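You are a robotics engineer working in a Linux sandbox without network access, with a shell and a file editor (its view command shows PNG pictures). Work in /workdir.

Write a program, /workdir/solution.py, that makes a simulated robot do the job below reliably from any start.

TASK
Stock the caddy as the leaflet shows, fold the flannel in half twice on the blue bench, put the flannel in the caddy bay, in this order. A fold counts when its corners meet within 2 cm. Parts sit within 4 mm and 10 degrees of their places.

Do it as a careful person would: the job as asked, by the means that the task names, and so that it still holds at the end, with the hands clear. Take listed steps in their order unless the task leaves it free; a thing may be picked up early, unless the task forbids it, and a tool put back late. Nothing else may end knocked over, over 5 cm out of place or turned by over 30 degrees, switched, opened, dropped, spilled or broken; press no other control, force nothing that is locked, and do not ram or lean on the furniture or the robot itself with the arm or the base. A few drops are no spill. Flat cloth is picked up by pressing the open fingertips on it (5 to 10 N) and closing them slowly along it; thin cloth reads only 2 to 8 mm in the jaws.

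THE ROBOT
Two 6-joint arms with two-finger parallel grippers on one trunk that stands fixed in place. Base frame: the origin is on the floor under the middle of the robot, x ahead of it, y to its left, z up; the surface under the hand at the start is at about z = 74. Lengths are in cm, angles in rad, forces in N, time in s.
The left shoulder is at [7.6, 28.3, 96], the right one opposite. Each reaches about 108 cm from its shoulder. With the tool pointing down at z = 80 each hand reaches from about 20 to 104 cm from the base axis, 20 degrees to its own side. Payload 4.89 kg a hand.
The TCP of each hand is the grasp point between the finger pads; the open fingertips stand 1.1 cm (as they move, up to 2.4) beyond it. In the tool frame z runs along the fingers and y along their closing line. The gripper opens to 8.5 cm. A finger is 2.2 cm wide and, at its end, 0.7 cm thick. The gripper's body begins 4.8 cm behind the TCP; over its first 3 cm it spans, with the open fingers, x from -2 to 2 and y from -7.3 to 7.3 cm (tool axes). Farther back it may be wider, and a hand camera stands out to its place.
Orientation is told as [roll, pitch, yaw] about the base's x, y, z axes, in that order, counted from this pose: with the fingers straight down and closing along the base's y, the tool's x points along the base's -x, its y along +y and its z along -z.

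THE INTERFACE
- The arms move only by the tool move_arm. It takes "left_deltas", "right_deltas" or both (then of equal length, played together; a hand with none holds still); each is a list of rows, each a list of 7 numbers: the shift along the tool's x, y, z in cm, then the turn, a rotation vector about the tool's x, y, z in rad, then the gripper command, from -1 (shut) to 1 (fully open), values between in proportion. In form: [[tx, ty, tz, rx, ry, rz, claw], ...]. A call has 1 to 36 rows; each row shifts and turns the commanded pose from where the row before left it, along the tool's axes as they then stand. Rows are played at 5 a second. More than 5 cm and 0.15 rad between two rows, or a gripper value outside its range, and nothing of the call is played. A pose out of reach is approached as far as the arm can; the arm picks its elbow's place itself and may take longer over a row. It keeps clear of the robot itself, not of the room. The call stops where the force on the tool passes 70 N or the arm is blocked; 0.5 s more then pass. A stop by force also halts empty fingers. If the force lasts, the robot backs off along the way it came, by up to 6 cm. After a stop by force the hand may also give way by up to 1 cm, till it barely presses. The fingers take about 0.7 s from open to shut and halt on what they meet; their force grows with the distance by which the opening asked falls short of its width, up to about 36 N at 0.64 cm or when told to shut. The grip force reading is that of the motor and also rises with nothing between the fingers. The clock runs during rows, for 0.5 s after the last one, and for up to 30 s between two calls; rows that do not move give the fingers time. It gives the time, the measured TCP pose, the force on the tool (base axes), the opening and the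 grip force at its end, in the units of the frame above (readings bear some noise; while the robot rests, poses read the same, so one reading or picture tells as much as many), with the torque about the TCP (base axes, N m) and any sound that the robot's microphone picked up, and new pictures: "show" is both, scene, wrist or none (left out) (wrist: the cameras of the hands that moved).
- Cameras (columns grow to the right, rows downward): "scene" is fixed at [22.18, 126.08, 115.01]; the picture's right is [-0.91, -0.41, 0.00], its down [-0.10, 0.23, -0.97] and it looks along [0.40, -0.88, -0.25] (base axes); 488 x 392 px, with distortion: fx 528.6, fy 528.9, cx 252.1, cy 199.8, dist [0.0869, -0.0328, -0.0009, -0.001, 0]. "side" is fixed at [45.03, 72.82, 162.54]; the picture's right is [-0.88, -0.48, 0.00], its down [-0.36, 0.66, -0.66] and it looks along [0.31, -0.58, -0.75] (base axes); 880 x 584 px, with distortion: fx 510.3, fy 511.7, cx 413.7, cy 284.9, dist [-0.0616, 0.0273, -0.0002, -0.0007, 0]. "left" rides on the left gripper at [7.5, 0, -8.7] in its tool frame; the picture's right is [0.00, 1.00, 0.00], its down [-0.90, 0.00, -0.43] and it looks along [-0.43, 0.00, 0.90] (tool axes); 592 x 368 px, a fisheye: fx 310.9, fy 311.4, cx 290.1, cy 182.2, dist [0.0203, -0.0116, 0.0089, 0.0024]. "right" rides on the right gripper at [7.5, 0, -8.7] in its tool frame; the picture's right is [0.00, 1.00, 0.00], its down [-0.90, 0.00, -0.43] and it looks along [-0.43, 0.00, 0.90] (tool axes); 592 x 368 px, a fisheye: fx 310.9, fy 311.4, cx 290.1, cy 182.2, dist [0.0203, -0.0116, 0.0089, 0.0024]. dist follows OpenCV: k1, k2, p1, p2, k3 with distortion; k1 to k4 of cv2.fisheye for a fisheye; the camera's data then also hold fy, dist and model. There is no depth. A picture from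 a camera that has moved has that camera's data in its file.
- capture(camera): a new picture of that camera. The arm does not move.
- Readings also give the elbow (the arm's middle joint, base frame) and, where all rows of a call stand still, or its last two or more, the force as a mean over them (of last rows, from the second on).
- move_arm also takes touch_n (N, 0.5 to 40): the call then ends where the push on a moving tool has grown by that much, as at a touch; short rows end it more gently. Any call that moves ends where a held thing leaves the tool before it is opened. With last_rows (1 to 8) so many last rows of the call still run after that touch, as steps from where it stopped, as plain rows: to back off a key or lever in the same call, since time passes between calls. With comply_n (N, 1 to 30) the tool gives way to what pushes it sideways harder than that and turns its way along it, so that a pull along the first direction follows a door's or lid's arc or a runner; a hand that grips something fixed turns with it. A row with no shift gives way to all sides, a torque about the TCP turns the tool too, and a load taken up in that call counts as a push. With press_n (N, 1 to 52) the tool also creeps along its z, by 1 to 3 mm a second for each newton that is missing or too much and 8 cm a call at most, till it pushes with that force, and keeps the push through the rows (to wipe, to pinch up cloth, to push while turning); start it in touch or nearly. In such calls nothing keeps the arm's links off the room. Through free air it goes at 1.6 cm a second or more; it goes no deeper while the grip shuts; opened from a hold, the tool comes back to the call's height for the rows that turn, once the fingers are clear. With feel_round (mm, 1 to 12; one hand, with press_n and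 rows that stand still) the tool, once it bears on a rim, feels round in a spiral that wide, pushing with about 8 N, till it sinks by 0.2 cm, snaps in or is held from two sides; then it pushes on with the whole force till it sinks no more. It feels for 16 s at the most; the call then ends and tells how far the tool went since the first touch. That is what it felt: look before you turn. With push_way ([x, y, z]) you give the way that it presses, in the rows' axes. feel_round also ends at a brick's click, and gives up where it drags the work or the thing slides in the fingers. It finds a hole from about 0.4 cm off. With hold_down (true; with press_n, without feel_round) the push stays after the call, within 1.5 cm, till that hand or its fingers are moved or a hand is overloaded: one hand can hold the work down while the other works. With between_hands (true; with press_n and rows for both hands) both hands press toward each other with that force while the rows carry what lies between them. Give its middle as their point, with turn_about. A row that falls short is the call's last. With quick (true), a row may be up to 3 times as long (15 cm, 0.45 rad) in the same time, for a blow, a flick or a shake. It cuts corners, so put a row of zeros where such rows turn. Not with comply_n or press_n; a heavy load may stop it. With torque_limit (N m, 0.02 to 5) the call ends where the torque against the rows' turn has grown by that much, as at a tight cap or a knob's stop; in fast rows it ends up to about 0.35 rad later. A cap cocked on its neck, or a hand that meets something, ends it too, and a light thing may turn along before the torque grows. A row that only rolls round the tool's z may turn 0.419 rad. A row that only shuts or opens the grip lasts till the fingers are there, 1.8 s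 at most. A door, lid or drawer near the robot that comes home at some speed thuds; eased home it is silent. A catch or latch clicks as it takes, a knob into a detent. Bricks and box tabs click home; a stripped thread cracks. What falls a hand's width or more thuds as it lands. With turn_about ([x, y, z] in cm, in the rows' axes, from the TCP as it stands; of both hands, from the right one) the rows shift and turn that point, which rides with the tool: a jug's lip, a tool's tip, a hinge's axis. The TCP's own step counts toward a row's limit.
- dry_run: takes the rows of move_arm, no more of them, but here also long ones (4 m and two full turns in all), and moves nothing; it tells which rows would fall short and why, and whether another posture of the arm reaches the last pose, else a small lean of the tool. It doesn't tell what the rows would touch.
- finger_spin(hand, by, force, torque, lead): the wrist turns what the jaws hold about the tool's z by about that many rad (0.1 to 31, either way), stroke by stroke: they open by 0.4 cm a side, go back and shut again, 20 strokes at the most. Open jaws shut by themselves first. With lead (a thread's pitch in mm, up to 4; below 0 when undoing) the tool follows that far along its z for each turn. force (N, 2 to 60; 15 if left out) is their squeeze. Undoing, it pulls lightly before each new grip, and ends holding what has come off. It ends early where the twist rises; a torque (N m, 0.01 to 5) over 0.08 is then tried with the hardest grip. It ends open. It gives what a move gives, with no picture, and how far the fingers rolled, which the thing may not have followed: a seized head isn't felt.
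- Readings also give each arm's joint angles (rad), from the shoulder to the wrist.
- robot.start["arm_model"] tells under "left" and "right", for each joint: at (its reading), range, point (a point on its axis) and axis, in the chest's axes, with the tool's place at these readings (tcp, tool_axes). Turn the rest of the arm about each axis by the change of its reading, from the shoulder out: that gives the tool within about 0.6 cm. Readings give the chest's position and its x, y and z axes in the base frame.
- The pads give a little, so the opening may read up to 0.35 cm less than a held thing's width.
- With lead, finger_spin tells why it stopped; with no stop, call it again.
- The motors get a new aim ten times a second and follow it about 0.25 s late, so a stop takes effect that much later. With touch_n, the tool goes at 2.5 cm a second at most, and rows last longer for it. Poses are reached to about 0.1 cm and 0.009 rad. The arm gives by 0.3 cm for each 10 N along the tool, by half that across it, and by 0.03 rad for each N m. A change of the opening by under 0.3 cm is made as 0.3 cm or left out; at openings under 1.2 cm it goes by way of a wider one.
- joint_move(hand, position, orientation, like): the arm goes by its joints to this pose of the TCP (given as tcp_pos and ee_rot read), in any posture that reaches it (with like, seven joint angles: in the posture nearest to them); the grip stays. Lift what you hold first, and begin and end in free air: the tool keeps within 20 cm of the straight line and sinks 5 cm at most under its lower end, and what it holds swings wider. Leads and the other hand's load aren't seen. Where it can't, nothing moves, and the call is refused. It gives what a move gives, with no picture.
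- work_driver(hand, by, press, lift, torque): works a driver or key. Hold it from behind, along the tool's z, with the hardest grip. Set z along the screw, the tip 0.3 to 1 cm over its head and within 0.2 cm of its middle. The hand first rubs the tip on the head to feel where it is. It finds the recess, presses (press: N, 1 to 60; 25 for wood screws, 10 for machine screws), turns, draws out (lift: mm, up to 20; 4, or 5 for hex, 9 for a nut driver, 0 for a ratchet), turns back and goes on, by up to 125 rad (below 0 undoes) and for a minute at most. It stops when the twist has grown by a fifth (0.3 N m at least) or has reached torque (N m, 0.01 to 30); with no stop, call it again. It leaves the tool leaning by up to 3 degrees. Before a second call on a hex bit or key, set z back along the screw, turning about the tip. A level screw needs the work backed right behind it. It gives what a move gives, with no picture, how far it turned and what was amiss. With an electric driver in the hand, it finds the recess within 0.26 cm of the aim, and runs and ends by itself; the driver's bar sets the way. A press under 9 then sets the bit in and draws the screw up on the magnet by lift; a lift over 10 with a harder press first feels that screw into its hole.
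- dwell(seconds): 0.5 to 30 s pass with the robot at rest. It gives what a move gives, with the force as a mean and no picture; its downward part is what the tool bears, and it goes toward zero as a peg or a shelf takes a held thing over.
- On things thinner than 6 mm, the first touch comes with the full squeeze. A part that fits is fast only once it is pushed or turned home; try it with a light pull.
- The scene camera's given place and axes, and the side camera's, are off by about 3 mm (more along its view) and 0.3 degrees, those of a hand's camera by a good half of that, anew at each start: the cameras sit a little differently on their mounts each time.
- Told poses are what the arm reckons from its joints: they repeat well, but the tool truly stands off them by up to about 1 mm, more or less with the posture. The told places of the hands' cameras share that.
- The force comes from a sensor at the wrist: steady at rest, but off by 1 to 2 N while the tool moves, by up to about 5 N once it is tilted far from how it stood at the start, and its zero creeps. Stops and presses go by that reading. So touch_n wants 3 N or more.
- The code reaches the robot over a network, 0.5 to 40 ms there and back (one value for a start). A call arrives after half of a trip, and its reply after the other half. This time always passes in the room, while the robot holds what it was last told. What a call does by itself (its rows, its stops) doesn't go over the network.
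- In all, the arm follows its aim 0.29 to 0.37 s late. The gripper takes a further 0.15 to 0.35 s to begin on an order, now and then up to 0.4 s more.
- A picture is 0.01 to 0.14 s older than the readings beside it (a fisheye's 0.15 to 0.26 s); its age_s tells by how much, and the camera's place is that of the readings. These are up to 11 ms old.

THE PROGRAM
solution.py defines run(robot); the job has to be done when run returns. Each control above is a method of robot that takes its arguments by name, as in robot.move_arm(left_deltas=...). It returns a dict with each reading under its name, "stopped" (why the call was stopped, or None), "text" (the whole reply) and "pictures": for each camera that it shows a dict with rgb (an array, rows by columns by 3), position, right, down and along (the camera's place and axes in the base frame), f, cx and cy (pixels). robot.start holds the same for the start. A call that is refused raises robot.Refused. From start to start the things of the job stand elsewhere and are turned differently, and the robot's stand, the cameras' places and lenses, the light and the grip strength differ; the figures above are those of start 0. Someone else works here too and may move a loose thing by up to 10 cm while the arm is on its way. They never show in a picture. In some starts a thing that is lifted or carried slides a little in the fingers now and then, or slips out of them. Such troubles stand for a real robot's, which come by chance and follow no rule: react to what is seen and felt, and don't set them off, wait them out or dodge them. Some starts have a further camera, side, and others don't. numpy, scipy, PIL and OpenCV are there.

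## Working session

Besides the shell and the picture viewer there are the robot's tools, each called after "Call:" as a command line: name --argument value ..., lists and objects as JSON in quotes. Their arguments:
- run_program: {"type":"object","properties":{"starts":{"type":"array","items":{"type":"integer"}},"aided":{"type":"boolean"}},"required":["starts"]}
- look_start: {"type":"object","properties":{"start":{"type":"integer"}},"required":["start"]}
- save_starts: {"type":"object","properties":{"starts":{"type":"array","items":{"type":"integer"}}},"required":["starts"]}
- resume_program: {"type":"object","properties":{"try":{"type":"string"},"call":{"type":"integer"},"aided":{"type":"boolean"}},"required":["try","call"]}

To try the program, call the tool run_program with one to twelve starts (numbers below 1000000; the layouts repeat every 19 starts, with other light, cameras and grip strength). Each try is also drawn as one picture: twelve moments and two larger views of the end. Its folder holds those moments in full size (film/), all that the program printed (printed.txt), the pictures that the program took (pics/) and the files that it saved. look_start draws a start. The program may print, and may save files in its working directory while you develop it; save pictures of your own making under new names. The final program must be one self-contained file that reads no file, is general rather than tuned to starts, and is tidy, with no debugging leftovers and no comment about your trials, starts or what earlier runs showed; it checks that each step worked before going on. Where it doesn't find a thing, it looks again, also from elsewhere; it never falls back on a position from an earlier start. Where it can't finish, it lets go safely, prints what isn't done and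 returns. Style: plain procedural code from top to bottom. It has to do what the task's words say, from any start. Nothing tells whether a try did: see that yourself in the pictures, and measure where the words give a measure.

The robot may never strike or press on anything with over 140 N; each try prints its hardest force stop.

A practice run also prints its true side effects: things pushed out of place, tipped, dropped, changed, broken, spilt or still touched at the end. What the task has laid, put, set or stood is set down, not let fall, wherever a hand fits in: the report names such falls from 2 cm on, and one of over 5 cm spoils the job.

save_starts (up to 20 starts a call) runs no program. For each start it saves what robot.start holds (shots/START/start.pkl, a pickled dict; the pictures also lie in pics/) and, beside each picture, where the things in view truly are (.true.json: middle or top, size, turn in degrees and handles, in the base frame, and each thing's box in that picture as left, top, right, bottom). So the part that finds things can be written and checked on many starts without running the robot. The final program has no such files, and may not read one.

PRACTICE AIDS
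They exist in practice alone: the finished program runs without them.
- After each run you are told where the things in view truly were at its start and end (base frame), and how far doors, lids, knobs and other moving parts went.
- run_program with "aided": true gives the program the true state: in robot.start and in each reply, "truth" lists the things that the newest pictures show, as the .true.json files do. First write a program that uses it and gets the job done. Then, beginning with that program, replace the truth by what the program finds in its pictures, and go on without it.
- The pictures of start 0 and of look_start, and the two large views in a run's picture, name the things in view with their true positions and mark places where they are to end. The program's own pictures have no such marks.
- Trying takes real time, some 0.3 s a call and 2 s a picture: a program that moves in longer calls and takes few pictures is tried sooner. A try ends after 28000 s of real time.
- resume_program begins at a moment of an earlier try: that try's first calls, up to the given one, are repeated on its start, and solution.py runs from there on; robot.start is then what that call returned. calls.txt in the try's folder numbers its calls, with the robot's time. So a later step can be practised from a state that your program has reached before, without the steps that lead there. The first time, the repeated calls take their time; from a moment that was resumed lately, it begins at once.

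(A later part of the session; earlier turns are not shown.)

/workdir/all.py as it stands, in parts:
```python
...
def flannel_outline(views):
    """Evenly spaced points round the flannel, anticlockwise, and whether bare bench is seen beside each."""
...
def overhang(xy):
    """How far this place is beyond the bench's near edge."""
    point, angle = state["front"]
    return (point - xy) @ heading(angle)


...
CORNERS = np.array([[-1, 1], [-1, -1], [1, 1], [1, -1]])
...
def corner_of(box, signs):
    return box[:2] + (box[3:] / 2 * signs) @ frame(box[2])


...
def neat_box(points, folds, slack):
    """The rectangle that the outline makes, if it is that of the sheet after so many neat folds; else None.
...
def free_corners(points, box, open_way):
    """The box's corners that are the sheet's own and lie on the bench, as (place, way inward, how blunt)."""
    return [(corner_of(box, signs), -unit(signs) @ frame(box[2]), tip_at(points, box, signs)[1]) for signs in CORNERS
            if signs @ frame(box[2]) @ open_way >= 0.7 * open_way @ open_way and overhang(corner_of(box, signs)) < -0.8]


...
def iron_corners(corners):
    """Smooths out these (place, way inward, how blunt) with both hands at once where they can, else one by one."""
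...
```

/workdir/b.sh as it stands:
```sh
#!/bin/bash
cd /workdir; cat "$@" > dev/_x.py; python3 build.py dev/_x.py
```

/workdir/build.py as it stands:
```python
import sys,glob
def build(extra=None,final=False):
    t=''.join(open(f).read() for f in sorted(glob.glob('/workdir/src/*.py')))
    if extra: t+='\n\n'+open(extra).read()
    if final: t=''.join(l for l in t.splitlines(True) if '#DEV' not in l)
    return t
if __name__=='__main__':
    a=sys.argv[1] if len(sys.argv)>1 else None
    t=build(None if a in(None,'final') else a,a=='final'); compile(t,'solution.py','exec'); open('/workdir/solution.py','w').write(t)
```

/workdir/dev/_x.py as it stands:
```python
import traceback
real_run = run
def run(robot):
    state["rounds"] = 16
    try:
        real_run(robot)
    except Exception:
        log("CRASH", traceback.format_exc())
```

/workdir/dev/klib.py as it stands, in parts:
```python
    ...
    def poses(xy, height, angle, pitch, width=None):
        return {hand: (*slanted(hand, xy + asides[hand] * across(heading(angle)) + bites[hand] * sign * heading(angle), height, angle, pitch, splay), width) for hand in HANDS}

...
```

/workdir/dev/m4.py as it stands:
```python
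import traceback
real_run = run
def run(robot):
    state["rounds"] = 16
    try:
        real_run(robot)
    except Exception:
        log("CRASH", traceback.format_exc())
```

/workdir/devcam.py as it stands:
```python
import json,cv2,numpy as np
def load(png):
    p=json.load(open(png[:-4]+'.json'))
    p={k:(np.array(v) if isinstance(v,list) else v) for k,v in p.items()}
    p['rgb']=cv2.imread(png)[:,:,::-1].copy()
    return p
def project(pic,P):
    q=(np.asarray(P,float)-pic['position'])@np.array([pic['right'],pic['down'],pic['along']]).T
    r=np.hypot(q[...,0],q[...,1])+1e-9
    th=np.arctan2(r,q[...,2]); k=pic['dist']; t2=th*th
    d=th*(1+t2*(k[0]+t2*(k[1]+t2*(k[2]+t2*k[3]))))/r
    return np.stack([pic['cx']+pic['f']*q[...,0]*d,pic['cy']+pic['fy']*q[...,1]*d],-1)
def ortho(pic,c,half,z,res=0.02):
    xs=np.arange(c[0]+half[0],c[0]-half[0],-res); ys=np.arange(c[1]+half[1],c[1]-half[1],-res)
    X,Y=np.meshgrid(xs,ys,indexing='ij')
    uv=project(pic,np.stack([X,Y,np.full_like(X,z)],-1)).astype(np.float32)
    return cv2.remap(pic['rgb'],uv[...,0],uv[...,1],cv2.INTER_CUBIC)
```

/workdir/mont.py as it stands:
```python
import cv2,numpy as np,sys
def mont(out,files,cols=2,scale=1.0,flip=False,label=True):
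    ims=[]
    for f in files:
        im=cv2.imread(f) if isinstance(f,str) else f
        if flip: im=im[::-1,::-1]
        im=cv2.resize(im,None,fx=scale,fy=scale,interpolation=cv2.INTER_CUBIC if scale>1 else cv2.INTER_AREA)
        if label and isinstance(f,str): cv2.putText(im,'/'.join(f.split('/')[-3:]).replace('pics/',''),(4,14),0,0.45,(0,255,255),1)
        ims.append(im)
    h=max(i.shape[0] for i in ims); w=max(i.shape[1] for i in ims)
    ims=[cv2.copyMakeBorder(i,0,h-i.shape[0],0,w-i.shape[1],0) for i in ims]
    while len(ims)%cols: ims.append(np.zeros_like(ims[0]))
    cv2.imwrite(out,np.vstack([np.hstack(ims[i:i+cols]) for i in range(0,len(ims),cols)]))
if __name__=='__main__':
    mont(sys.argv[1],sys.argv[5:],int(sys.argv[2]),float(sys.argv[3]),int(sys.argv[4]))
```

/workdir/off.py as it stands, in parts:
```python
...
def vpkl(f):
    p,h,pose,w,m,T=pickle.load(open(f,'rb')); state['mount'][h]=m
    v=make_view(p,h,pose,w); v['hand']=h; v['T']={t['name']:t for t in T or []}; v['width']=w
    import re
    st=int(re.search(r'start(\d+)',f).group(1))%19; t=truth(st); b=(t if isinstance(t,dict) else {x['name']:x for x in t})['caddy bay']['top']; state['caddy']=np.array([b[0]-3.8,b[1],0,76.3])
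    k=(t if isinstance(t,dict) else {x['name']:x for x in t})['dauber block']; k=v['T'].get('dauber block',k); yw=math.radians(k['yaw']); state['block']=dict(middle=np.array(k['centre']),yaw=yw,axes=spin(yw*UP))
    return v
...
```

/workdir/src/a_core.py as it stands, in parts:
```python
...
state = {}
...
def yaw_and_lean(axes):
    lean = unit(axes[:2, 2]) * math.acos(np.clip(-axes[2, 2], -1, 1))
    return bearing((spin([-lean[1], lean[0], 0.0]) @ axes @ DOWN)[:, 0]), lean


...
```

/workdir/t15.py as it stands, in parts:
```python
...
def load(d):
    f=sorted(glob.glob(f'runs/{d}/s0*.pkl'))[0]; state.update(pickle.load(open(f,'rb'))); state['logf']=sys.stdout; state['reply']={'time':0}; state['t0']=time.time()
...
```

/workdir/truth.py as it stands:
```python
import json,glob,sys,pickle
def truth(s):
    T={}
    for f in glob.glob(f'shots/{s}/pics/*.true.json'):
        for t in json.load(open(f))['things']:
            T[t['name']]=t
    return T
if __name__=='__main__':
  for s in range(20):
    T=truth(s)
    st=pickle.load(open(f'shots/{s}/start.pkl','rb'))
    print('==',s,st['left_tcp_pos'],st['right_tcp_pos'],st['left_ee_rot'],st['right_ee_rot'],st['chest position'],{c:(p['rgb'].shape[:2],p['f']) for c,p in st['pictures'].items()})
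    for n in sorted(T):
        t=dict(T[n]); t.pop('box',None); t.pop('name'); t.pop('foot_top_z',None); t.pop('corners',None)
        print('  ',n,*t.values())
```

```bash
cd /workdir; cat src/d_stock.py
```

```text
# ---------------------------------------------------------------- looking round

def survey():
    """Pictures of the whole bench from both hands. Keeps the maps of its top and of its bare part."""
    views = []
    for x, y, z in ((56.0, 27.0, 126.0), (72.0, 21.0, 120.0)):
        travel({hand: route(hand, *camera_pose([x, y * SIDE[hand], z]), BENCH_Z + 16, OPEN) for hand in HANDS}, step=4.8, rest=1)
        views += [look(hand) for hand in HANDS]
    state["bare"] = bare_bench(views)
    state["top"] = filled_hull(largest(state["bare"]))
    if state["top"].sum() * CELL ** 2 < 2000:
        raise Trouble("the blue bench is not in sight")
    return views


def view_from_above(hand, xy, distance, yaw=None):
    """A picture with the fingers pointing at this place on the bench from that far."""
    away = outward(hand, xy)
    for lean in (0.0, 0.15, 0.3, 0.45, 0.6, 0.75):
        axes = tool_axes(bearing(away) if yaw is None else yaw, lean * away)
        position = at_height(xy, BENCH_Z) - distance * axes[:, 2]
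        if spare_reach(hand, position, axes) > 1:
            travel({hand: route(hand, position, axes, min(position[2], BENCH_Z + 16), OPEN)}, step=4.8, rest=1)
            return look(hand)
    raise Trouble("a place on the bench is out of reach")


def hand_for(xy, swap):
    """The right hand where it reaches well, since it serves the caddy; with `swap` the other one, if it reaches."""
    spare = {hand: spare_reach(hand, at_height(xy, BENCH_Z + 14), tool_axes()) for hand in HANDS}
    hand = "right" if spare["right"] > min(2.0, spare["left"]) and xy[1] < 25.0 else "left"
    return OTHER[hand] if swap and spare[OTHER[hand]] > 0 and SIDE[hand] * xy[1] < 30.0 else hand


def measure_caddy(views, empty):
    """Finds the caddy by its empty pockets. While all are empty, they also calibrate the right camera."""
    caddy = spot_caddy(views)
    if caddy is None:
        raise Trouble("the caddy is not in sight")
    park("left")
    close = []
    for turn, height in ((-1.3, 9.0), (0.0, 19.0), (0.0, 9.0), (1.55, 9.0)):
        yaw = wrap(caddy[2] + turn)
        position = from_caddy(caddy, (-11.5, 0.0)) + at_height(2.5 * heading(yaw), height)
        if spare_reach("right", position, tool_axes(yaw)) > 0:
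            travel({"right": route("right", position, tool_axes(yaw), position[2], OPEN)}, step=4.8, rest=3)
            close.append(look("right"))
    if not close:
        raise Trouble("the caddy is out of reach")
    caddy = fit_caddy(close, caddy, empty, spans=(1.0, 0.6))[0]
    caddy, mount, agreeing = fit_caddy(close, caddy, empty, calibrate=len(empty) == len(POCKETS))
    log("caddy", caddy, mount * [1, 1, 1, 57, 57, 57], agreeing, state["T"].get("caddy bay"))  #DEV
    if agreeing < 0.25 * len(rim_points(empty)[0]):
        raise Trouble("the caddy's pockets are not clear in the pictures")
    state["caddy"], state["mount"]["right"] = caddy, mount
    note_things(state["bare"])


def caddy_map(margin):
    return (np.abs((MAP_XY - state["caddy"][:2]) @ frame(state["caddy"][2]).T) < CADDY_SIZE / 2 + margin).all(-1)


def block_map():
    if "block" not in state:
        return np.zeros(MAP_XY.shape[:2], bool)
    return (np.abs((MAP_XY - state["block"]["middle"][:2]) @ frame(state["block"]["yaw"]).T) < (4.9, 2.4)).all(-1)


def part_on_bench(view, name):
    """The part as this picture shows it on the bench, or None. Neither the block nor a drawing on the leaflet may pass for it."""
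    allowed = (state["inside"] > -2.0) & ~caddy_map(-1.0) & (state["room"] > -3.0)
    return spot_part(view, name, allowed if name == "block" else allowed & ~block_map())


def spot_parts(views, names):
    """Notes where the pictures show these parts on the bench."""
    for name in names:
        found = [part for part in (part_on_bench(view, name) for view in views) if part]
        state["spotted"][name] = [part["middle"][:2] for part in sorted(found, key=lambda part: -part["match"])]
        log("spotted", name, [(p["middle"], round(p["match"], 2)) for p in found])  #DEV


def find_part(name, swap=False):
    """Looks closely at the part where it was last seen, else seeks it anew. Gives the hand, the part and the picture."""
    for _ in range(3):
        for _ in range(8):
            if not state["spotted"][name]:
                break
            xy = state["spotted"][name].pop(0)
            hand = "left" if name == "block" else hand_for(xy, swap)
            park(OTHER[hand])
            view = view_from_above(hand, xy, 16.0)
            part = part_on_bench(view, name)
            log("close", name, part and (part["middle"], round(part["match"], 2), part["rest"][2]))  #DEV
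            if part and part["match"] > 0.4:
                state["spotted"][name] = [part["middle"][:2]]
                if np.linalg.norm(part["middle"][:2] - xy) < 3:
                    return hand, part, view
        spot_parts(survey(), [name])
        note_things(state["bare"])
    raise Trouble(f"the {name} is not in sight")


# ---------------------------------------------------------------- handling the parts

# How far below the top the fingertips take an upright part, and the widths that the jaws meet along its x, y and z.
GRIPS = {"jar": (2.0, (4.4, 4.4, None)), "brush": (1.1, (None, 2.4, 3.8)), "eraser": (1.2, (4.8, 2.0, None)),
         "white dauber": (2.0, (2.4, 2.4, None)), "red dauber": (2.0, (2.4, 2.4, None)), "block": (1.4, (None, 4.5, None))}
CARRY = 8.0
TALLEST = 6.5
POCKET_DEPTH = 1.85


def clearance(view, part, points):
    """The least room round these points, from what the picture shows besides the part and the bench."""
    key = ("room", part["name"])
    if key not in view:
        pixels = np.stack(np.mgrid[:view["rgb"].shape[0], :view["rgb"].shape[1]][::-1], -1)
        beyond = map_value(depth_inside(state["top"]), on_level(view, pixels, BENCH_Z)) < 0.7
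        free = view["bench"] | beyond | ~view["seen"] | hull_mask(view, clouds_of(part["name"], part["middle"], part["axes"]), 5)
        free = cv2.morphologyEx(free.astype(np.uint8), cv2.MORPH_CLOSE, disc(2)) > 0
        view[key] = ndimage.distance_transform_edt(free) - ndimage.distance_transform_edt(~free)
    room = sample(view[key], project(view, points), 50.0)
    return (room * np.linalg.norm(points - view["position"], axis=1) / view["focal"][0]).min()


def turns_to_go(name, axes):
    """How many quarter turns in the jaws it takes to stand the part upright."""
    rise = abs(axes[2, 2]) if name == "eraser" else axes[2, 2]
    return 0 if rise > 0.9 else 2 if rise < -0.9 or (name == "brush" and abs(axes[2, 1]) > 0.9) else 1


def upright_grips(hand, part):
    """Ways to take an upright part from above: the tool's axes, the fingertips' place, the width, and how the part is to rest next."""
    depth, (lengthwise, crosswise, _) = GRIPS[part["name"]]
    tips = part["middle"] + UP * (half_height(part["name"], UPRIGHT) - depth)
    if part["name"] in ROUND:
        ways = [(yaw, crosswise, True) for yaw in np.radians(np.arange(-120, 121, 15))]
    else:
        ways = [(wrap(part["yaw"] + turn), crosswise, lengthwise is None) for turn in (0, math.pi)]
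        ways += [(wrap(part["yaw"] + turn), lengthwise, True) for turn in (-math.pi / 2, math.pi / 2) if lengthwise]
    for yaw, width, fits in ways:
        along = heading(yaw) * np.sign(heading(yaw) @ outward(hand, tips))
        for lean, aside in itertools.product((0.0, 0.15, 0.3, 0.45), (0.0, -2.0, 2.0) if width < 3 and part["name"] not in ROUND else (0.0,)):
            final = fits and hand == "right" and lean == aside == 0
            yield {"axes": tool_axes(yaw, lean * along), "tips": tips + at_height(aside * along, 0.0), "width": width,
                   "next": None if final else UPRIGHT, "merit": (1.2 if final else 0.5 * fits * (width < 3)) - 3 * lean - 0.3 * abs(aside)}


def lying_grips(hand, part):
    """Ways to take a fallen part: aslant, to give it a quarter turn toward upright, or from above, only to bring it into the open."""
    name, axes = part["name"], part["axes"]
    for index, width in enumerate(GRIPS[name][1]):
        for hinge in (axes[:, index], -axes[:, index]) if width and abs(axes[2, index]) < 0.05 else ():
            turned = spin(hinge * math.pi / 2) @ axes
            if turns_to_go(name, turned) >= turns_to_go(name, axes):
                continue
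            top = np.cross(UP, hinge)
            if name in ROUND:
                point = part["middle"] + (axes[:, 2] if turned[2, 2] > 0.9 else UP) * (half_height(name, UPRIGHT) - 1.0)
            else:
                point = part["middle"] + UP * min(half_height(name, axes) - 1.1, 3.0) + top * min(half_height(name, turned) - 0.8, 3.0)
            ways = [(0.6, 1, True), (0.95, -1, True), *itertools.product((0.0, -0.2, 0.2, -0.4, 0.4), (1, -1), (False,))]
            for slant, facing, turning in ways:
                tool = tool_axes(bearing(-facing * top), -slant * top[:2])
                depth = min(0.8, (point[2] - BENCH_Z - 0.25 - 1.1 * math.sin(abs(slant))) / math.cos(slant))
                crowding = overlap(arm_balls(hand, point - (2.2 - depth) * tool[:, 2], tool)[:-6], TALLEST) if turning else 0.0
                if depth > 0.2 * (name in ROUND):
                    yield {"axes": tool, "tips": point + depth * tool[:, 2], "width": width, "merit": 2.3 * turning - abs(slant) - 2 * crowding,
                           "next": (UPRIGHT if turned[2, 2] > 0.9 else turned) if turning else axes}


def choose_grip(hand, part, view):
    """The grip in reach that has the most merit and room for the fingers."""
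    best = (-math.inf, None)
    for grip in (upright_grips if part["rest"] is UPRIGHT else lying_grips)(hand, part):
        axes, width = grip["axes"], grip["width"]
        position = grip["tips"] - axes[:, 2] * tip_length(width)
        if min(spare_reach(hand, position + UP * rise, axes) for rise in (0, CARRY)) < 0.3:
            continue
        for spare in (2.0, 1.2):
            half = (width + spare) / 2
            fingers = box_points((-1.1, 0, 1.1), (-half - 0.9, -half, half, half + 0.9), (2.3, 1.0))
            room = min(clearance(view, part, position + fingers @ axes.T), 0.5)
            score = grip["merit"] + 3 * room + 0.2 * spare - 0.15 * abs(yaw_and_lean(axes)[0] - 0.2)
            if score > best[0]:
                best = (score, {**grip, "spare": spare})
    if best[1] is None:
        raise Trouble(f"the {part['name']} is out of reach")
    log("grip", round(best[0], 2), np.r_[yaw_and_lean(best[1]["axes"])], best[1]["tips"], best[1]["width"], best[1]["spare"], best[1]["next"] is None or best[1]["next"][2])  #DEV
    return best[1]


def pick_part(hand, part, grip, lift=CARRY):
    """Takes the part and lifts it. Gives how it sits in the hand."""
    name, axes, width, spare = part["name"], grip["axes"], grip["width"], grip["spare"]
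    depth = part["middle"][2] + half_height(name, part["axes"]) - grip["tips"][2]
    above = grip["tips"] - axes[:, 2] * tip_length(width) + UP * (depth + 3.5)
    travel({hand: route(hand, above, axes, BENCH_Z + 14, OPEN)}, rest=2)
    seen = fit_resting(look(hand), name, part["rest"], part["middle"][:2], part["yaw"], rounds=3)
    log("pregrasp", name, seen["middle"], round(seen["yaw"], 3), round(seen["match"], 2), "first", part["middle"], round(part["yaw"], 3))  #DEV
    if seen["match"] < 0.3 or np.linalg.norm(seen["middle"] - part["middle"]) > 1.0:
        raise Trouble(f"the {name} is not where it was")
    any_yaw = name in ROUND and abs(part["axes"][2, 2]) > 0.9
    turn = spin(UP * (0.0 if any_yaw else seen["yaw"] - part["yaw"]))
    axes = turn @ axes
    position = seen["middle"] + turn @ (grip["tips"] - part["middle"]) - axes[:, 2] * tip_length(width)
    move(hand, position + UP * (depth + 1.5), axes, width + spare, rest=1)
    if not move(hand, position, axes, step=0.5, touch_n=6.0):
        raise Trouble(f"the fingers met something beside the {name}")
    settle(hand, position, axes)
    play({hand: [(*state["pose"][hand], opened) for opened in (width + spare / 2, width + 0.1, width - 0.4, 0.0, 0.0)]})
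    held = {"name": name, "width": opening(hand), "middle": axes.T @ (seen["middle"] - place_of(hand)) * [1, 0, 1],
            "axes": axes.T @ turn @ part["axes"]}
    if abs(opening(hand) - width + 0.1) > 0.5:
        move(hand, width=width + spare, rest=2)
        raise Trouble(f"the grip on the {name} failed")
    look(hand)  #DEV
    move(hand, position + UP * lift, step=2.5, rest=1)
    check_held(hand, held)
    log("held", held["width"], held["middle"])  #DEV
    return held


def carrying_pose(held, foot, part_axes):
    """The tool's pose that rests the held part on the point `foot`, turned as given."""
    axes = part_axes @ held["axes"].T
    return foot + UP * half_height(held["name"], part_axes) - axes @ held["middle"], axes


def check_held(hand, held):
    if abs(opening(hand) - held["width"]) > 0.5:
        state["spotted"][held["name"]] = [place_of(hand)[:2]]
        raise Trouble(f"the {held['name']} slipped out of the fingers")


def let_go(hand, held, spare):
    position, axes = state["pose"][hand]
    play({hand: [(position, axes, held["width"] + share * spare) for share in (0.5, 1.0, 1.0)]})
    move(hand, position + UP * 4.0, step=1.2)


def free_spot():
    """A bare place on the bench that both hands reach."""
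    room = np.minimum(np.minimum(state["room"], state["inside"]), 10.0)
    for places in state["spotted"].values():
        for xy in places[:2]:
            room = np.minimum(room, np.linalg.norm(MAP_XY - xy, axis=-1) - 1.5)
    far = np.max([np.linalg.norm(MAP_XY - shoulder(hand)[:2], axis=-1) for hand in HANDS], 0)
    score = room - 0.05 * far - 5 * np.maximum(far - 87, 0)
    return MAP_XY[np.unravel_index(score.argmax(), score.shape)]


def set_down(hand, held, rest):
    """Rests the held part in the open, turned so that it is easy to take again."""
    name, xy, options = held["name"], free_spot(), []
    for yaw in np.radians(np.arange(0, 360, 15)):
        part_axes = spin(yaw * UP) @ rest
        position, axes = carrying_pose(held, at_height(xy, BENCH_Z), part_axes)
        if min(spare_reach(hand, position + UP * rise, axes) for rise in (0, CARRY)) > 0.5:
            part = {"name": name, "middle": at_height(xy, BENCH_Z + half_height(name, rest)), "axes": part_axes}
            merits = [grip["merit"] for grip in lying_grips("right", part) if spare_reach("right", grip["tips"], grip["axes"]) > 3.0]
            options.append((max(merits, default=0.0) - 2 * overlap(arm_balls(hand, position, axes)[:-6], TALLEST)
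                            - 0.2 * abs(yaw_and_lean(axes)[0] - yaw_of(hand)) - 0.2 * abs(yaw_and_lean(axes)[0]), position, axes))
    if not options:
        raise Trouble(f"there is no place in reach for the {name}")
    _, position, axes = max(options, key=lambda option: option[0])
    state["spotted"][name] = [xy]
    height = max(position[2] + CARRY, place_of(hand)[2])
    travel({hand: [(at_height(place_of(hand), height),), (at_height(position, height), axes), (position + UP * 1.5,)]}, step=3.0, rest=1)
    check_held(hand, held)
    look(hand)  #DEV
    move(hand, position - UP * 0.6, axes, step=0.25, touch_n=3.0)
    log("set down at", xy, place_of(hand) - position, np.r_[yaw_and_lean(axes)], round(_, 2))  #DEV
    let_go(hand, held, 2.0)


def insert(held, empty):
    """Sets the held part into its pocket, feeling round for it where it does not sink in at once."""
    name, caddy = held["name"], state["caddy"]
    askew = bearing((DOWN @ held["axes"])[:, 0])
    turn = 0.0 if name in ROUND else wrap(math.pi / 2 - askew - 0.1, math.pi) + 0.1
    if abs(turn) > 1 and yaw_of("right") < caddy[2]:
        turn -= math.pi
    position, axes = carrying_pose(held, from_caddy(caddy, POCKETS[name][0]), spin((caddy[2] + turn + askew) * UP))
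    watch = position + at_height(4.5 * heading(caddy[2] + turn), 5.5)
    travel({"right": [(at_height(watch, max(watch[2], place_of("right")[2])), axes), (watch,)]}, step=3.0, rest=3)
    check_held("right", held)
    view = look("right")
    view["seen"] &= ~hull_mask(view, clouds_of(name, place_of("right") + axes @ held["middle"], axes @ held["axes"]), 12)
    caddy, _, agreeing = fit_caddy([view], caddy, empty)
    log("caddy again", caddy - state["caddy"], agreeing)  #DEV
    if agreeing < 15:
        state["caddy lost"] = True
        raise Trouble("the caddy is not where it was")
    foot = from_caddy(caddy, POCKETS[name][0])
    position, axes = carrying_pose(held, foot, spin((caddy[2] + turn + askew) * UP))
    travel({"right": [(position + UP * 5.5, axes), (position + UP * 1.2,)]}, step=2.0, rest=1)
    look("right")  #DEV
    offsets = [np.zeros(2)] + [radius * heading(caddy[2] + turn + sixth * math.pi / 3) for radius in (0.16, 0.32) for sixth in (0, 3, 1, -1, 2, -2)]
    start = 0.4
    for offset in offsets:
        aim = position + at_height(offset, 0.0)
        if not move("right", aim + UP * start, axes, step=0.4, touch_n=6.0):
            start = place_of("right")[2] - position[2] + 0.4
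        settle("right", aim + UP * start, axes)
        check_held("right", held)
        move("right", aim - UP * 2.4, axes, step=0.2, touch_n=4.0)
        sunk = position[2] - place_of("right")[2]
        log("insert", name, offset, "sunk", round(sunk, 2))  #DEV
        check_held("right", held)
        if sunk > 1.3:
            let_go("right", held, 0.9)
            return foot
        if sunk > 0.6:
            break
        start = max(start, 0.4 - sunk)
        move("right", aim + UP * start, step=0.5)
    raise Trouble(f"the {name} does not go into its pocket")


def press_home(name, foot):
    """Feels with the shut fingertips for the part's top, and presses it down where it stands proud."""
    top = foot + UP * (2 * half_height(name, UPRIGHT) - POCKET_DEPTH + tip_length(0.0))
    travel({"right": [(top + UP * 2.5, None, 0.0)]}, rest=3)
    for force in (4.0, 15.0):
        move("right", top - UP * 0.8, step=0.3, touch_n=force)
        proud = place_of("right")[2] - top[2]
        log("proud", name, round(proud, 2))  #DEV
        move("right", top + UP * 2.5, step=1.5)
        if proud < 0.2:
            break
    if abs(proud) > 0.3:
        raise Trouble(f"the {name} does not sit in its pocket")


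def stock(name, empty):
    """Brings one part into its pocket, by way of the open bench where it has to be stood up or taken afresh."""
    failures = 0
    for _ in range(14):
        hand, held = "right", None
        try:
            if state.pop("caddy lost", False):
                measure_caddy(survey(), empty)
            hand, part, view = find_part(name, swap=failures % 2 == 1 and failures > 1)
            grip = choose_grip(hand, part, view)
            held = pick_part(hand, part, grip)
            if grip["next"] is None:
                press_home(name, insert(held, empty))
                return
            set_down(hand, held, grip["next"])
            failures = 0
        except Trouble as trouble:
            log("TROUBLE", trouble); look(hand); state["robot"].capture(camera="scene"); state["calls"] += 1  #DEV
            failures += 1
            move(hand, at_height(place_of(hand), max(place_of(hand)[2], BENCH_Z + 14)), step=2.0)
            if held and state["asked"][hand] == 0 and abs(opening(hand) - held["width"]) < 0.5:
                set_down(hand, held, part["axes"])
            if failures > 5 or "sight" in str(trouble):
                raise
    raise Trouble(f"the {name} is not in the caddy")


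def stock_caddy():
    views = survey()
    names = list(POCKETS)
    measure_caddy(views, names)
    state["spotted"] = {}
    spot_parts(views, ["block"])
    state["block"] = find_part("block")[1]
    spot_parts(views, names)
    for index, name in enumerate(names):
        stock(name, names[index:])
        del state["spotted"][name]


def shift_block(xy, yaw):
    """Carries the daubers' block just clear of the bench to this place, and looks whether it stands there."""
    for _ in range(6):
        hand, block, view = find_part("block")
        state["block"], turn = block, wrap(yaw - block["yaw"], math.pi)
        log("BLOCK", block["middle"], round(block["yaw"], 2), "goal", xy, round(yaw, 2))  #DEV
        if np.linalg.norm(block["middle"][:2] - xy) < 1.0 and abs(turn) < 0.1:
            return
        try:
            held = pick_part(hand, block, choose_grip(hand, block, view), 0.6)
            position, axes = carrying_pose(held, at_height(xy, BENCH_Z), spin(turn * UP) @ block["axes"])
            move(hand, position + 0.6 * UP, axes, step=2.0, rest=1)
            check_held(hand, held)
            move(hand, position - 0.6 * UP, step=0.25, touch_n=3.0)
            let_go(hand, held, 2.0)
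            state["spotted"]["block"] = [xy]
        except Trouble:
            log("TROUBLE block")  #DEV
            move(hand, width=OPEN, rest=3)
    raise Trouble("the block is not in its place")


def clear_block():
    """Makes room for the flannel: shifts the block to the left as far as the way is free."""
    survey()
    note_things(state["bare"])
    places = state["block"]["middle"][:2] + np.arange(27.0)[:, None] * LEFT
    ahead = places + 10.0 * LEFT
    free = np.minimum(map_value(state["room"], ahead), map_value(state["inside"], ahead)) > 4.0
    shift_block(places[max(np.cumprod(free).sum() - 1, 0)] + 4.0 * free[0] * LEFT, state["block"]["yaw"])
```

```bash
cd /workdir; cat > t26.py <<'E'
from off import *
import os,time
def log(*a): print('   ',*a)
def load_round(run,n):
    s=pickle.load(open(f'runs/{run}/s{n:04d}.pkl','rb'))
    fs=sorted(f for f in glob.glob(f'runs/{run}/v*.pkl') if int(f[-8:-4])<=n)[-2:]
    vs=[vpkl(f) for f in fs]; blk=state['block']
    state.update(s); state.setdefault('block',blk)
    return vs
if __name__=='__main__':
  for run,n,folds,ow in [('038_start35',273,0,(0,0)),('038_start35',301,0,(0,0)),('038_start35',312,0,(0,0)),('038_start35',335,1,(1,0)),('038_start35',346,1,(0,1)),('038_start35',369,2,(1,1)),('038_start35',380,2,(-1.4,0))]:
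    vs=load_round(run,n); pts,real=flannel_outline(vs); print(run,n,state['front'])
    box=neat_box(pts,folds,1.0); print(' box',box)
    if box is None: continue
    cs=free_corners(pts,box,np.array(ow,float)); print(' corners',[(c[0],round(c[2],2)) for c in cs], [overhang(corner_of(box,s)).round(1) for s in CORNERS])
    def iron(spots,poses,width): print('   iron',{h:(spots[h][0],np.r_[yaw_and_lean(poses[h][1])]) for h in poses},width)
    t=time.time(); iron_corners(cs); print(' t',round(time.time()-t,1))
E
python3 t26.py
```

```text
038_start35 273 (array([54.76,  0.  ]), 0.0019667654799264966)
 box [ 72.38 -15.97   0.1   32.63  28.9 ]
 corners [(array([ 57.57, -31.96]), np.float64(0.52)), (array([87.19,  0.01]), np.float64(0.09)), (array([ 90.04, -28.75]), np.float64(0.95))] [np.float64(0.0), np.float64(-2.7), np.float64(-32.4), np.float64(-35.2)]Traceback (most recent call last):
  File "/workdir/t26.py", line 17, in <module>
    t=time.time(); iron_corners(cs); print(' t',round(time.time()-t,1))
                   ~~~~~~~~~~~~^^^^
  File "/workdir/all.py", line 1774, in iron_corners
    iron(spots, poses, width)
    ~~~~^^^^^^^^^^^^^^^^^^^^^
  File "/workdir/all.py", line 1756, in iron
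    come_over(starts, 0.0, 3.0)
    ~~~~~~~~~^^^^^^^^^^^^^^^^^^
  File "/workdir/all.py", line 1398, in come_over
    if not travel({hand: [(*first[hand], width), (position + height * UP, axes)] for hand, (position, axes) in poses.items()}, step=3.5, rest=2):
           ~~~~~~^^^^^^^^^^^^^^^^^^^^^^^^^^^^^^^^^^^^^^^^^^^^^^^^^^^^^^^^^^^^^^^^^^^^^^^^^^^^^^^^^^^^^^^^^^^^^^^^^^^^^^^^^^^^^^^^^^^^^^^^^^^^^^^
  File "/workdir/all.py", line 209, in travel
    now = {hand: (*state["pose"][hand], state["asked"][hand]) for hand in ways}
                   ~~~~~~~~~~~~~^^^^^^
KeyError: 'left'
```

```bash
cd /workdir; sed -i 's/^    t=time.time(); iron_corners(cs)/    off.iron=iron; off.log=log; t=time.time(); iron_corners(cs)/; s/^import os,time/import os,time,off/' t26.py; python3 t26.py 2>&1 | sed 's/np.float64//g; s/array//g'
```

```text
038_start35 273 (([54.76,  0.  ]), 0.0019667654799264966)
 box [ 72.38 -15.97   0.1   32.63  28.9 ]
 corners [(([ 57.57, -31.96]), (0.52)), (([87.19,  0.01]), (0.09)), (([ 90.04, -28.75]), (0.95))] [(0.0), (-2.7), (-32.4), (-35.2)]
   iron {'left': (([86.66, -0.64]), ([-0.69,  0.  ,  0.  ])), 'right': (([ 58.1, -31.3]), ([-0.69,  0.  ,  0.  ]))} 3.8
   iron {'right': (([ 89.38, -28.21]), ([0.88, 0.  , 0.  ]))} 3.8
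 t 0.0
038_start35 301 (([54.76,  0.  ]), 0.0019667654799264966)
    BOX 0 [ 72.92 -14.61   0.    32.95  28.76] ragged 0.64 [-0.07  0.2   0.75  0.69] False
 box [ 72.92 -14.61   0.    32.95  28.76]
 corners [(([56.43, -0.24]), (-0.07)), (([ 56.45, -29.  ]), (0.2)), (([89.38, -0.22]), (0.75)), (([ 89.4 , -28.97]), (0.69))] [(-1.7), (-1.6), (-34.6), (-34.6)]
   iron {'left': (([57.03, -0.84]), ([-2.36,  0.  ,  0.  ])), 'right': (([ 57.05, -28.4 ]), ([2.36, 0.  , 0.  ]))} 3.8
   iron {'left': (([88.78, -0.82]), ([-0.78,  0.05, -0.05])), 'right': (([ 88.8 , -28.37]), ([0.79, 0.  , 0.  ]))} 3.8
 t 0.0
038_start35 312 (([54.76,  0.  ]), 0.0019667654799264966)
    BOX 0 [ 68.96 -14.7    0.01  33.05  29.09] ragged 0.43 [0.84 0.5  0.29 0.04] True
 box [ 68.94 -14.7    0.01  33.1   29.09]
 corners [(([85.36, -0.01]), (0.29)), (([ 85.61, -29.1 ]), (0.04))] [(2.5), (2.3), (-30.6), (-30.8)]
   iron {'left': (([84.77, -0.61]), ([-0.78,  0.  ,  0.  ])), 'right': (([ 85.  , -28.51]), ([0.79, 0.  , 0.  ]))} 3.8
 t 0.0
038_start35 335 (([54.76,  0.  ]), 0.0019667654799264966)
    BOX 1 [ 77.77 -14.54   0.04  16.5   29.58] ragged 0.35 [-0.    0.57  0.16  0.69] False
 box [ 77.77 -14.54   0.04  16.5   29.58]
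 corners [(([85.4 ,  0.59]), (0.16)), (([ 86.63, -28.97]), (0.69))] [(-14.2), (-15.3), (-30.6), (-31.8)]
   iron {'left': (([84.82, -0.04]), ([-0.74,  0.  ,  0.  ])), 'right': (([ 86. , -28.4]), ([0.83, 0.  , 0.  ]))} 3.8
 t 0.0
038_start35 346 (([54.76,  0.  ]), 0.0019667654799264966)
    BOX 1 [ 66.83 -10.56   0.01  29.75  16.66] ragged 0.23 [ 0.22  0.3   0.31 -0.1 ] True
 box [ 67.15 -10.56   0.01  29.1   16.66]
 corners [(([81.61, -2.06]), (0.31))] [(2.3), (2.1), (-26.8), (-27.0)]
   iron {'left': (([81.02, -2.67]), ([-0.77,  0.  ,  0.  ]))} 3.8
 t 0.0
038_start35 369 (([54.76,  0.  ]), 0.0019667654799264966)
    BOX 2 [ 73.03 -10.12   0.03  14.5   17.07] ragged 0.22 [0.19 0.69 0.27 0.24] False
 box [ 73.03 -10.12   0.03  14.5   17.07]
 corners [(([80.01, -1.37]), (0.27))] [(-10.8), (-11.3), (-25.2), (-25.7)]
   iron {'left': (([79.43, -1.99]), ([-0.75,  0.  ,  0.  ]))} 3.8
 t 0.0
038_start35 380 (([54.76,  0.  ]), 0.0019667654799264966)
    BOX 2 [ 62.18 -13.31  -0.76  17.24  14.59] ragged 0.74 [ 0.75 -0.15  0.42  0.31] False
 box [ 62.18 -13.31  -0.76  17.24  14.59]
 corners [] [(-6.2), (3.9), (-18.7), (-8.6)]
 t 0.0
```

```bash
cd /workdir; sed -i 's/state\["rounds"\] = 16/state["rounds"] = 20/' dev/m4.py; ./b.sh dev/m4.py
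```

```text
(no output)
```

Call:
run_program --starts '[57,58,59,67,70,72]' --aided true

```text
start 57: the program ran to its end; ended at 1170 s after 617 calls; force stops 0; side effects: dauber block was pushed out of place; picture: runs/039_start57/film.png
truly, at the start (base frame, cm): cream jar middle [77.6, 42.9, 76.3], turned -107.0 degrees; welt brush middle [89.7, 31.7, 75.9], turned -58.0 degrees; suede eraser middle [73.2, 13.4, 75.7], turned 69.0 degrees; white dauber middle [62.6, 19.9, 76.9], turned -127.0 degrees; red dauber middle [77.7, 27.4, 76.9], turned 180.0 degrees; flannel middle [91.1, 15.1, 75.8], its own corners [[97.4, 22.6, 74.4], [95.0, 13.3, 74.1], [95.9, 4.3, 76.1], [80.1, 21.1, 74.1]], 28% lying open; blue bench top [94.7, -9.7, 74.0], turned -90.0 degrees; caddy bay top [86.2, -43.2, 74.5], turned -90.0 degrees; shine caddy middle [82.4, -43.2, 75.5], turned -90.0 degrees; dauber block middle [67.2, 7.3, 75.0], turned -90.0 degrees; laces middle [72.2, 66.5, 74.9], turned -85.0 degrees; nail tin middle [82.2, 66.5, 74.8], turned -90.0 degrees
truly, at the end (base frame, cm): cream jar middle [70.9, -35.5, 76.8], turned -116.0 degrees; welt brush middle [72.7, -44.4, 76.4], turned -90.0 degrees; suede eraser middle [68.9, -44.4, 76.2], turned 90.0 degrees; white dauber middle [69.1, -51.8, 77.3], turned -142.0 degrees; red dauber middle [72.8, -51.8, 77.3], turned 144.0 degrees; flannel middle [82.6, 0.5, 74.6], its own corners [[90.2, 6.8, 74.2], [90.0, 8.1, 74.1], [91.2, 7.8, 74.4], [89.6, 7.4, 76.4]], 27% lying open; blue bench top [94.7, -9.7, 74.0], turned -90.0 degrees; caddy bay top [86.2, -43.2, 74.5], turned -90.0 degrees; dauber block middle [67.2, 37.6, 75.0], turned -90.0 degrees; laces middle [72.2, 66.5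, 74.9], turned -85.0 degrees
Stopped: the flannel is not folded. Not done: fold the flannel and put it in the bay; put the daubers' block back.

start 58: the program ran to its end; ended at 1250 s after 739 calls; force stops 0; side effects: none; picture: runs/039_start58/film.png
truly, at the start (base frame, cm): cream jar middle [62.1, 40.6, 76.3], turned -107.0 degrees; welt brush middle [63.0, 31.6, 75.9], turned -71.0 degrees; suede eraser middle [87.3, 38.1, 75.7], turned -105.0 degrees; white dauber middle [64.5, 19.8, 76.9], turned 90.0 degrees; red dauber middle [76.9, 3.0, 76.9], turned 136.0 degrees; flannel middle [87.3, 19.4, 76.3], its own corners [[94.9, 27.5, 76.5], [90.5, 17.7, 74.1], [92.4, 9.9, 77.1], [80.1, 23.9, 74.1]], 26% lying open; blue bench top [89.7, -4.7, 74.0], turned -90.0 degrees; caddy bay top [81.2, -38.2, 74.5], turned -90.0 degrees; dauber block middle [62.2, 12.3, 75.0], turned -90.0 degrees; laces middle [67.2, 71.5, 74.9], turned -85.0 degrees; nail tin middle [77.2, 71.5, 74.8], turned -90.0 degrees; shine caddy middle [77.4, -38.2, 75.5], turned -90.0 degrees
truly, at the end (base frame, cm): cream jar middle [65.9, -30.4, 76.8], turned -137.0 degrees; welt brush middle [67.9, -39.3, 76.4], turned -90.0 degrees; suede eraser middle [63.9, -39.3, 76.2], turned -90.0 degrees; white dauber middle [64.1, -46.9, 77.3], turned 59.0 degrees; red dauber middle [67.7, -46.9, 77.3], turned 102.0 degrees; flannel middle [81.6, -36.7, 75.0], its own corners [[73.5, -29.3, 75.9], [73.2, -29.9, 75.4], [74.4, -29.4, 75.3], [74.3, -29.6, 75.2]], 26% lying open; blue bench top [89.7, -4.7, 74.0], turned -90.0 degrees; caddy bay top [81.2, -38.2, 74.5], turned -90.0 degrees; laces middle [67.2, 71.5, 74.9], turned -85.0 degrees; shine caddy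 middle [77.4, -38.2, 75.5], turned -90.0 degrees

start 59: the program ran to its end; ended at 1113 s after 621 calls; force stops 0; side effects: dauber block was pushed out of place; picture: runs/039_start59/film.png
truly, at the start (base frame, cm): cream jar middle [74.0, 41.1, 76.3], turned -98.0 degrees; welt brush middle [63.6, 42.3, 75.9], turned 80.0 degrees; suede eraser middle [84.0, 29.5, 75.7], turned 106.0 degrees; white dauber middle [64.5, 23.6, 76.9], turned -138.0 degrees; red dauber middle [72.5, 29.5, 76.9], turned 75.0 degrees; flannel middle [85.1, 15.5, 75.8], its own corners [[93.5, 23.2, 75.6], [88.7, 13.6, 74.1], [84.8, 4.0, 79.2], [77.6, 22.0, 74.1]], 28% lying open; blue bench top [89.7, -9.7, 74.0], turned -90.0 degrees; caddy bay top [81.2, -43.2, 74.5], turned -90.0 degrees; dauber block middle [62.2, 7.3, 75.0], turned -90.0 degrees
truly, at the end (base frame, cm): cream jar middle [65.9, -35.5, 76.8], turned -114.0 degrees; welt brush middle [67.8, -44.5, 76.4], turned 90.0 degrees; suede eraser middle [63.9, -44.4, 76.2], turned 90.0 degrees; white dauber middle [64.0, -51.8, 77.3], turned -153.0 degrees; red dauber middle [67.8, -51.8, 77.3], turned 46.0 degrees; flannel middle [73.8, 0.0, 74.6], its own corners [[81.1, 8.6, 74.7], [79.3, 8.8, 74.2], [80.1, 7.6, 74.1], [79.0, 7.6, 75.9]], 27% lying open; blue bench top [89.7, -9.7, 74.0], turned -90.0 degrees; caddy bay top [81.2, -43.2, 74.5], turned -90.0 degrees; dauber block middle [62.3, 37.4, 75.0], turned -90.0 degrees; laces middle [67.2, 66.5, 74.9], turned -85.0 degrees; shine caddy middle [77.4, -43.2, 75.5], turned -90.0 degrees; glue middle [67.2, 76.0, 74.9], turned -85.0 degrees
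Stopped: the flannel is not folded. Not done: fold the flannel and put it in the bay; put the daubers' block back.

start 67: the program ran to its end; ended at 1183 s after 664 calls; force stops 0; side effects: none; picture: runs/039_start67/film.png
truly, at the start (base frame, cm): cream jar middle [76.1, 26.5, 76.3], turned -112.0 degrees; welt brush middle [93.3, 42.0, 75.9], turned -109.0 degrees; suede eraser middle [87.9, -5.7, 75.7], turned -96.0 degrees; white dauber middle [74.0, 34.4, 76.9], turned -23.0 degrees; red dauber middle [75.0, 41.5, 76.9], turned -130.0 degrees; flannel middle [100.8, 19.8, 76.0], its own corners [[107.1, 28.5, 74.8], [103.4, 18.8, 74.1], [105.1, 10.9, 78.0], [92.0, 23.8, 74.1]], 26% lying open; blue bench top [99.7, -4.7, 74.0], turned -90.0 degrees; caddy bay top [91.2, -38.2, 74.5], turned -90.0 degrees; dauber block middle [72.2, 12.3, 75.0], turned -90.0 degrees
truly, at the end (base frame, cm): cream jar middle [75.9, -30.4, 76.8], turned -131.0 degrees; welt brush middle [77.8, -39.4, 76.4], turned -90.0 degrees; suede eraser middle [73.9, -39.3, 76.2], turned -90.0 degrees; white dauber middle [74.0, -46.9, 77.3], turned -52.0 degrees; red dauber middle [77.8, -46.8, 77.3], turned -159.0 degrees; flannel middle [89.1, -38.5, 75.0], its own corners [[82.4, -29.4, 74.9], [84.2, -32.1, 74.6], [81.9, -32.9, 75.6], [83.2, -29.6, 75.0]], 26% lying open; blue bench top [99.7, -4.7, 74.0], turned -90.0 degrees; caddy bay top [91.2, -38.2, 74.5], turned -90.0 degrees
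truly, parts that move: spares box inner wall turns from 90 (shut) to 0 (open) degrees: -0 at the start, -0 to -0 on the way, -0 at the end

start 70: the program ran to its end; ended at 173 s after 141 calls; force stops 0; side effects: none; picture: runs/039_start70/film.png
truly, at the start (base frame, cm): cream jar middle [80.7, 41.8, 76.3], turned 13.0 degrees; welt brush middle [70.9, 20.7, 75.9], turned 7.0 degrees; suede eraser middle [74.4, 44.9, 75.7], turned 68.0 degrees; white dauber middle [77.8, 29.5, 76.9], turned -99.0 degrees; red dauber middle [83.2, -6.0, 76.9], turned 71.0 degrees; flannel middle [98.1, 18.3, 75.9], its own corners [[106.6, 24.9, 74.8], [100.8, 16.2, 74.1], [100.7, 13.9, 75.1], [90.9, 26.4, 74.1]], 26% lying open; blue bench top [99.7, -4.7, 74.0], turned -90.0 degrees; caddy bay top [91.2, -38.2, 74.5], turned -90.0 degrees; dauber block middle [72.2, 12.3, 75.0], turned -90.0 degrees; shine caddy middle [87.4, -38.2, 75.5], turned -90.0 degrees
truly, at the end (base frame, cm): cream jar middle [93.4, -30.5, 76.7], turned 20.0 degrees; welt brush middle [70.9, 20.7, 75.9], turned 7.0 degrees; suede eraser middle [74.4, 44.9, 75.7], turned 68.0 degrees; white dauber middle [77.8, 29.5, 76.9], turned -99.0 degrees; red dauber middle [83.2, -6.0, 76.9], turned 71.0 degrees; flannel middle [98.1, 18.3, 75.9], its own corners [[106.6, 24.9, 74.8], [100.8, 16.2, 74.1], [100.7, 13.9, 75.1], [90.9, 26.4, 74.1]], 26% lying open; blue bench top [99.7, -4.7, 74.0], turned -90.0 degrees; caddy bay top [91.2, -38.2, 74.5], turned -90.0 degrees
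Stopped: the jar is out of reach. Not done: stock the caddy; fold the flannel and put it in the bay.

start 72: the program ran to its end; ended at 1130 s after 645 calls; force stops 0; side effects: none; picture: runs/039_start72/film.png
truly, at the start (base frame, cm): cream jar middle [66.6, 46.7, 76.3], turned 123.0 degrees; welt brush middle [62.5, 26.8, 75.9], turned -154.0 degrees; suede eraser middle [78.2, 50.4, 75.7], turned -119.0 degrees; white dauber middle [61.8, -3.5, 76.9], turned -75.0 degrees; red dauber middle [76.9, 4.2, 76.9], turned 144.0 degrees; flannel middle [86.7, 34.5, 76.2], its own corners [[91.0, 42.5, 78.1], [91.2, 33.8, 74.1], [90.3, 29.0, 76.8], [81.1, 39.4, 74.1]], 26% lying open; blue bench top [89.7, 0.3, 74.0], turned -90.0 degrees; caddy bay top [81.2, -33.2, 74.5], turned -90.0 degrees; dauber block middle [62.2, 17.3, 75.0], turned -90.0 degrees; shine caddy middle [77.4, -33.2, 75.5], turned -90.0 degrees; laces middle [67.2, 76.5, 74.9], turned -85.0 degrees
truly, at the end (base frame, cm): cream jar middle [66.0, -25.3, 76.8], turned 101.0 degrees; welt brush middle [67.7, -34.4, 76.4], turned 89.0 degrees; suede eraser middle [63.9, -34.3, 76.2], turned -90.0 degrees; white dauber middle [64.0, -41.8, 77.3], turned -90.0 degrees; red dauber middle [67.8, -41.7, 77.3], turned 123.0 degrees; flannel middle [80.3, -32.3, 75.1], its own corners [[73.1, -24.0, 74.9], [72.9, -24.2, 74.9], [75.4, -23.8, 74.6], [74.6, -23.7, 75.1]], 26% lying open; blue bench top [89.7, 0.3, 74.0], turned -90.0 degrees; caddy bay top [81.2, -33.2, 74.5], turned -90.0 degrees; dauber block middle [62.0, 16.9, 75.0], turned -90.0 degrees; shine caddy middle [77.4, -33.2, 75.5], turned -90.0 degrees
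```

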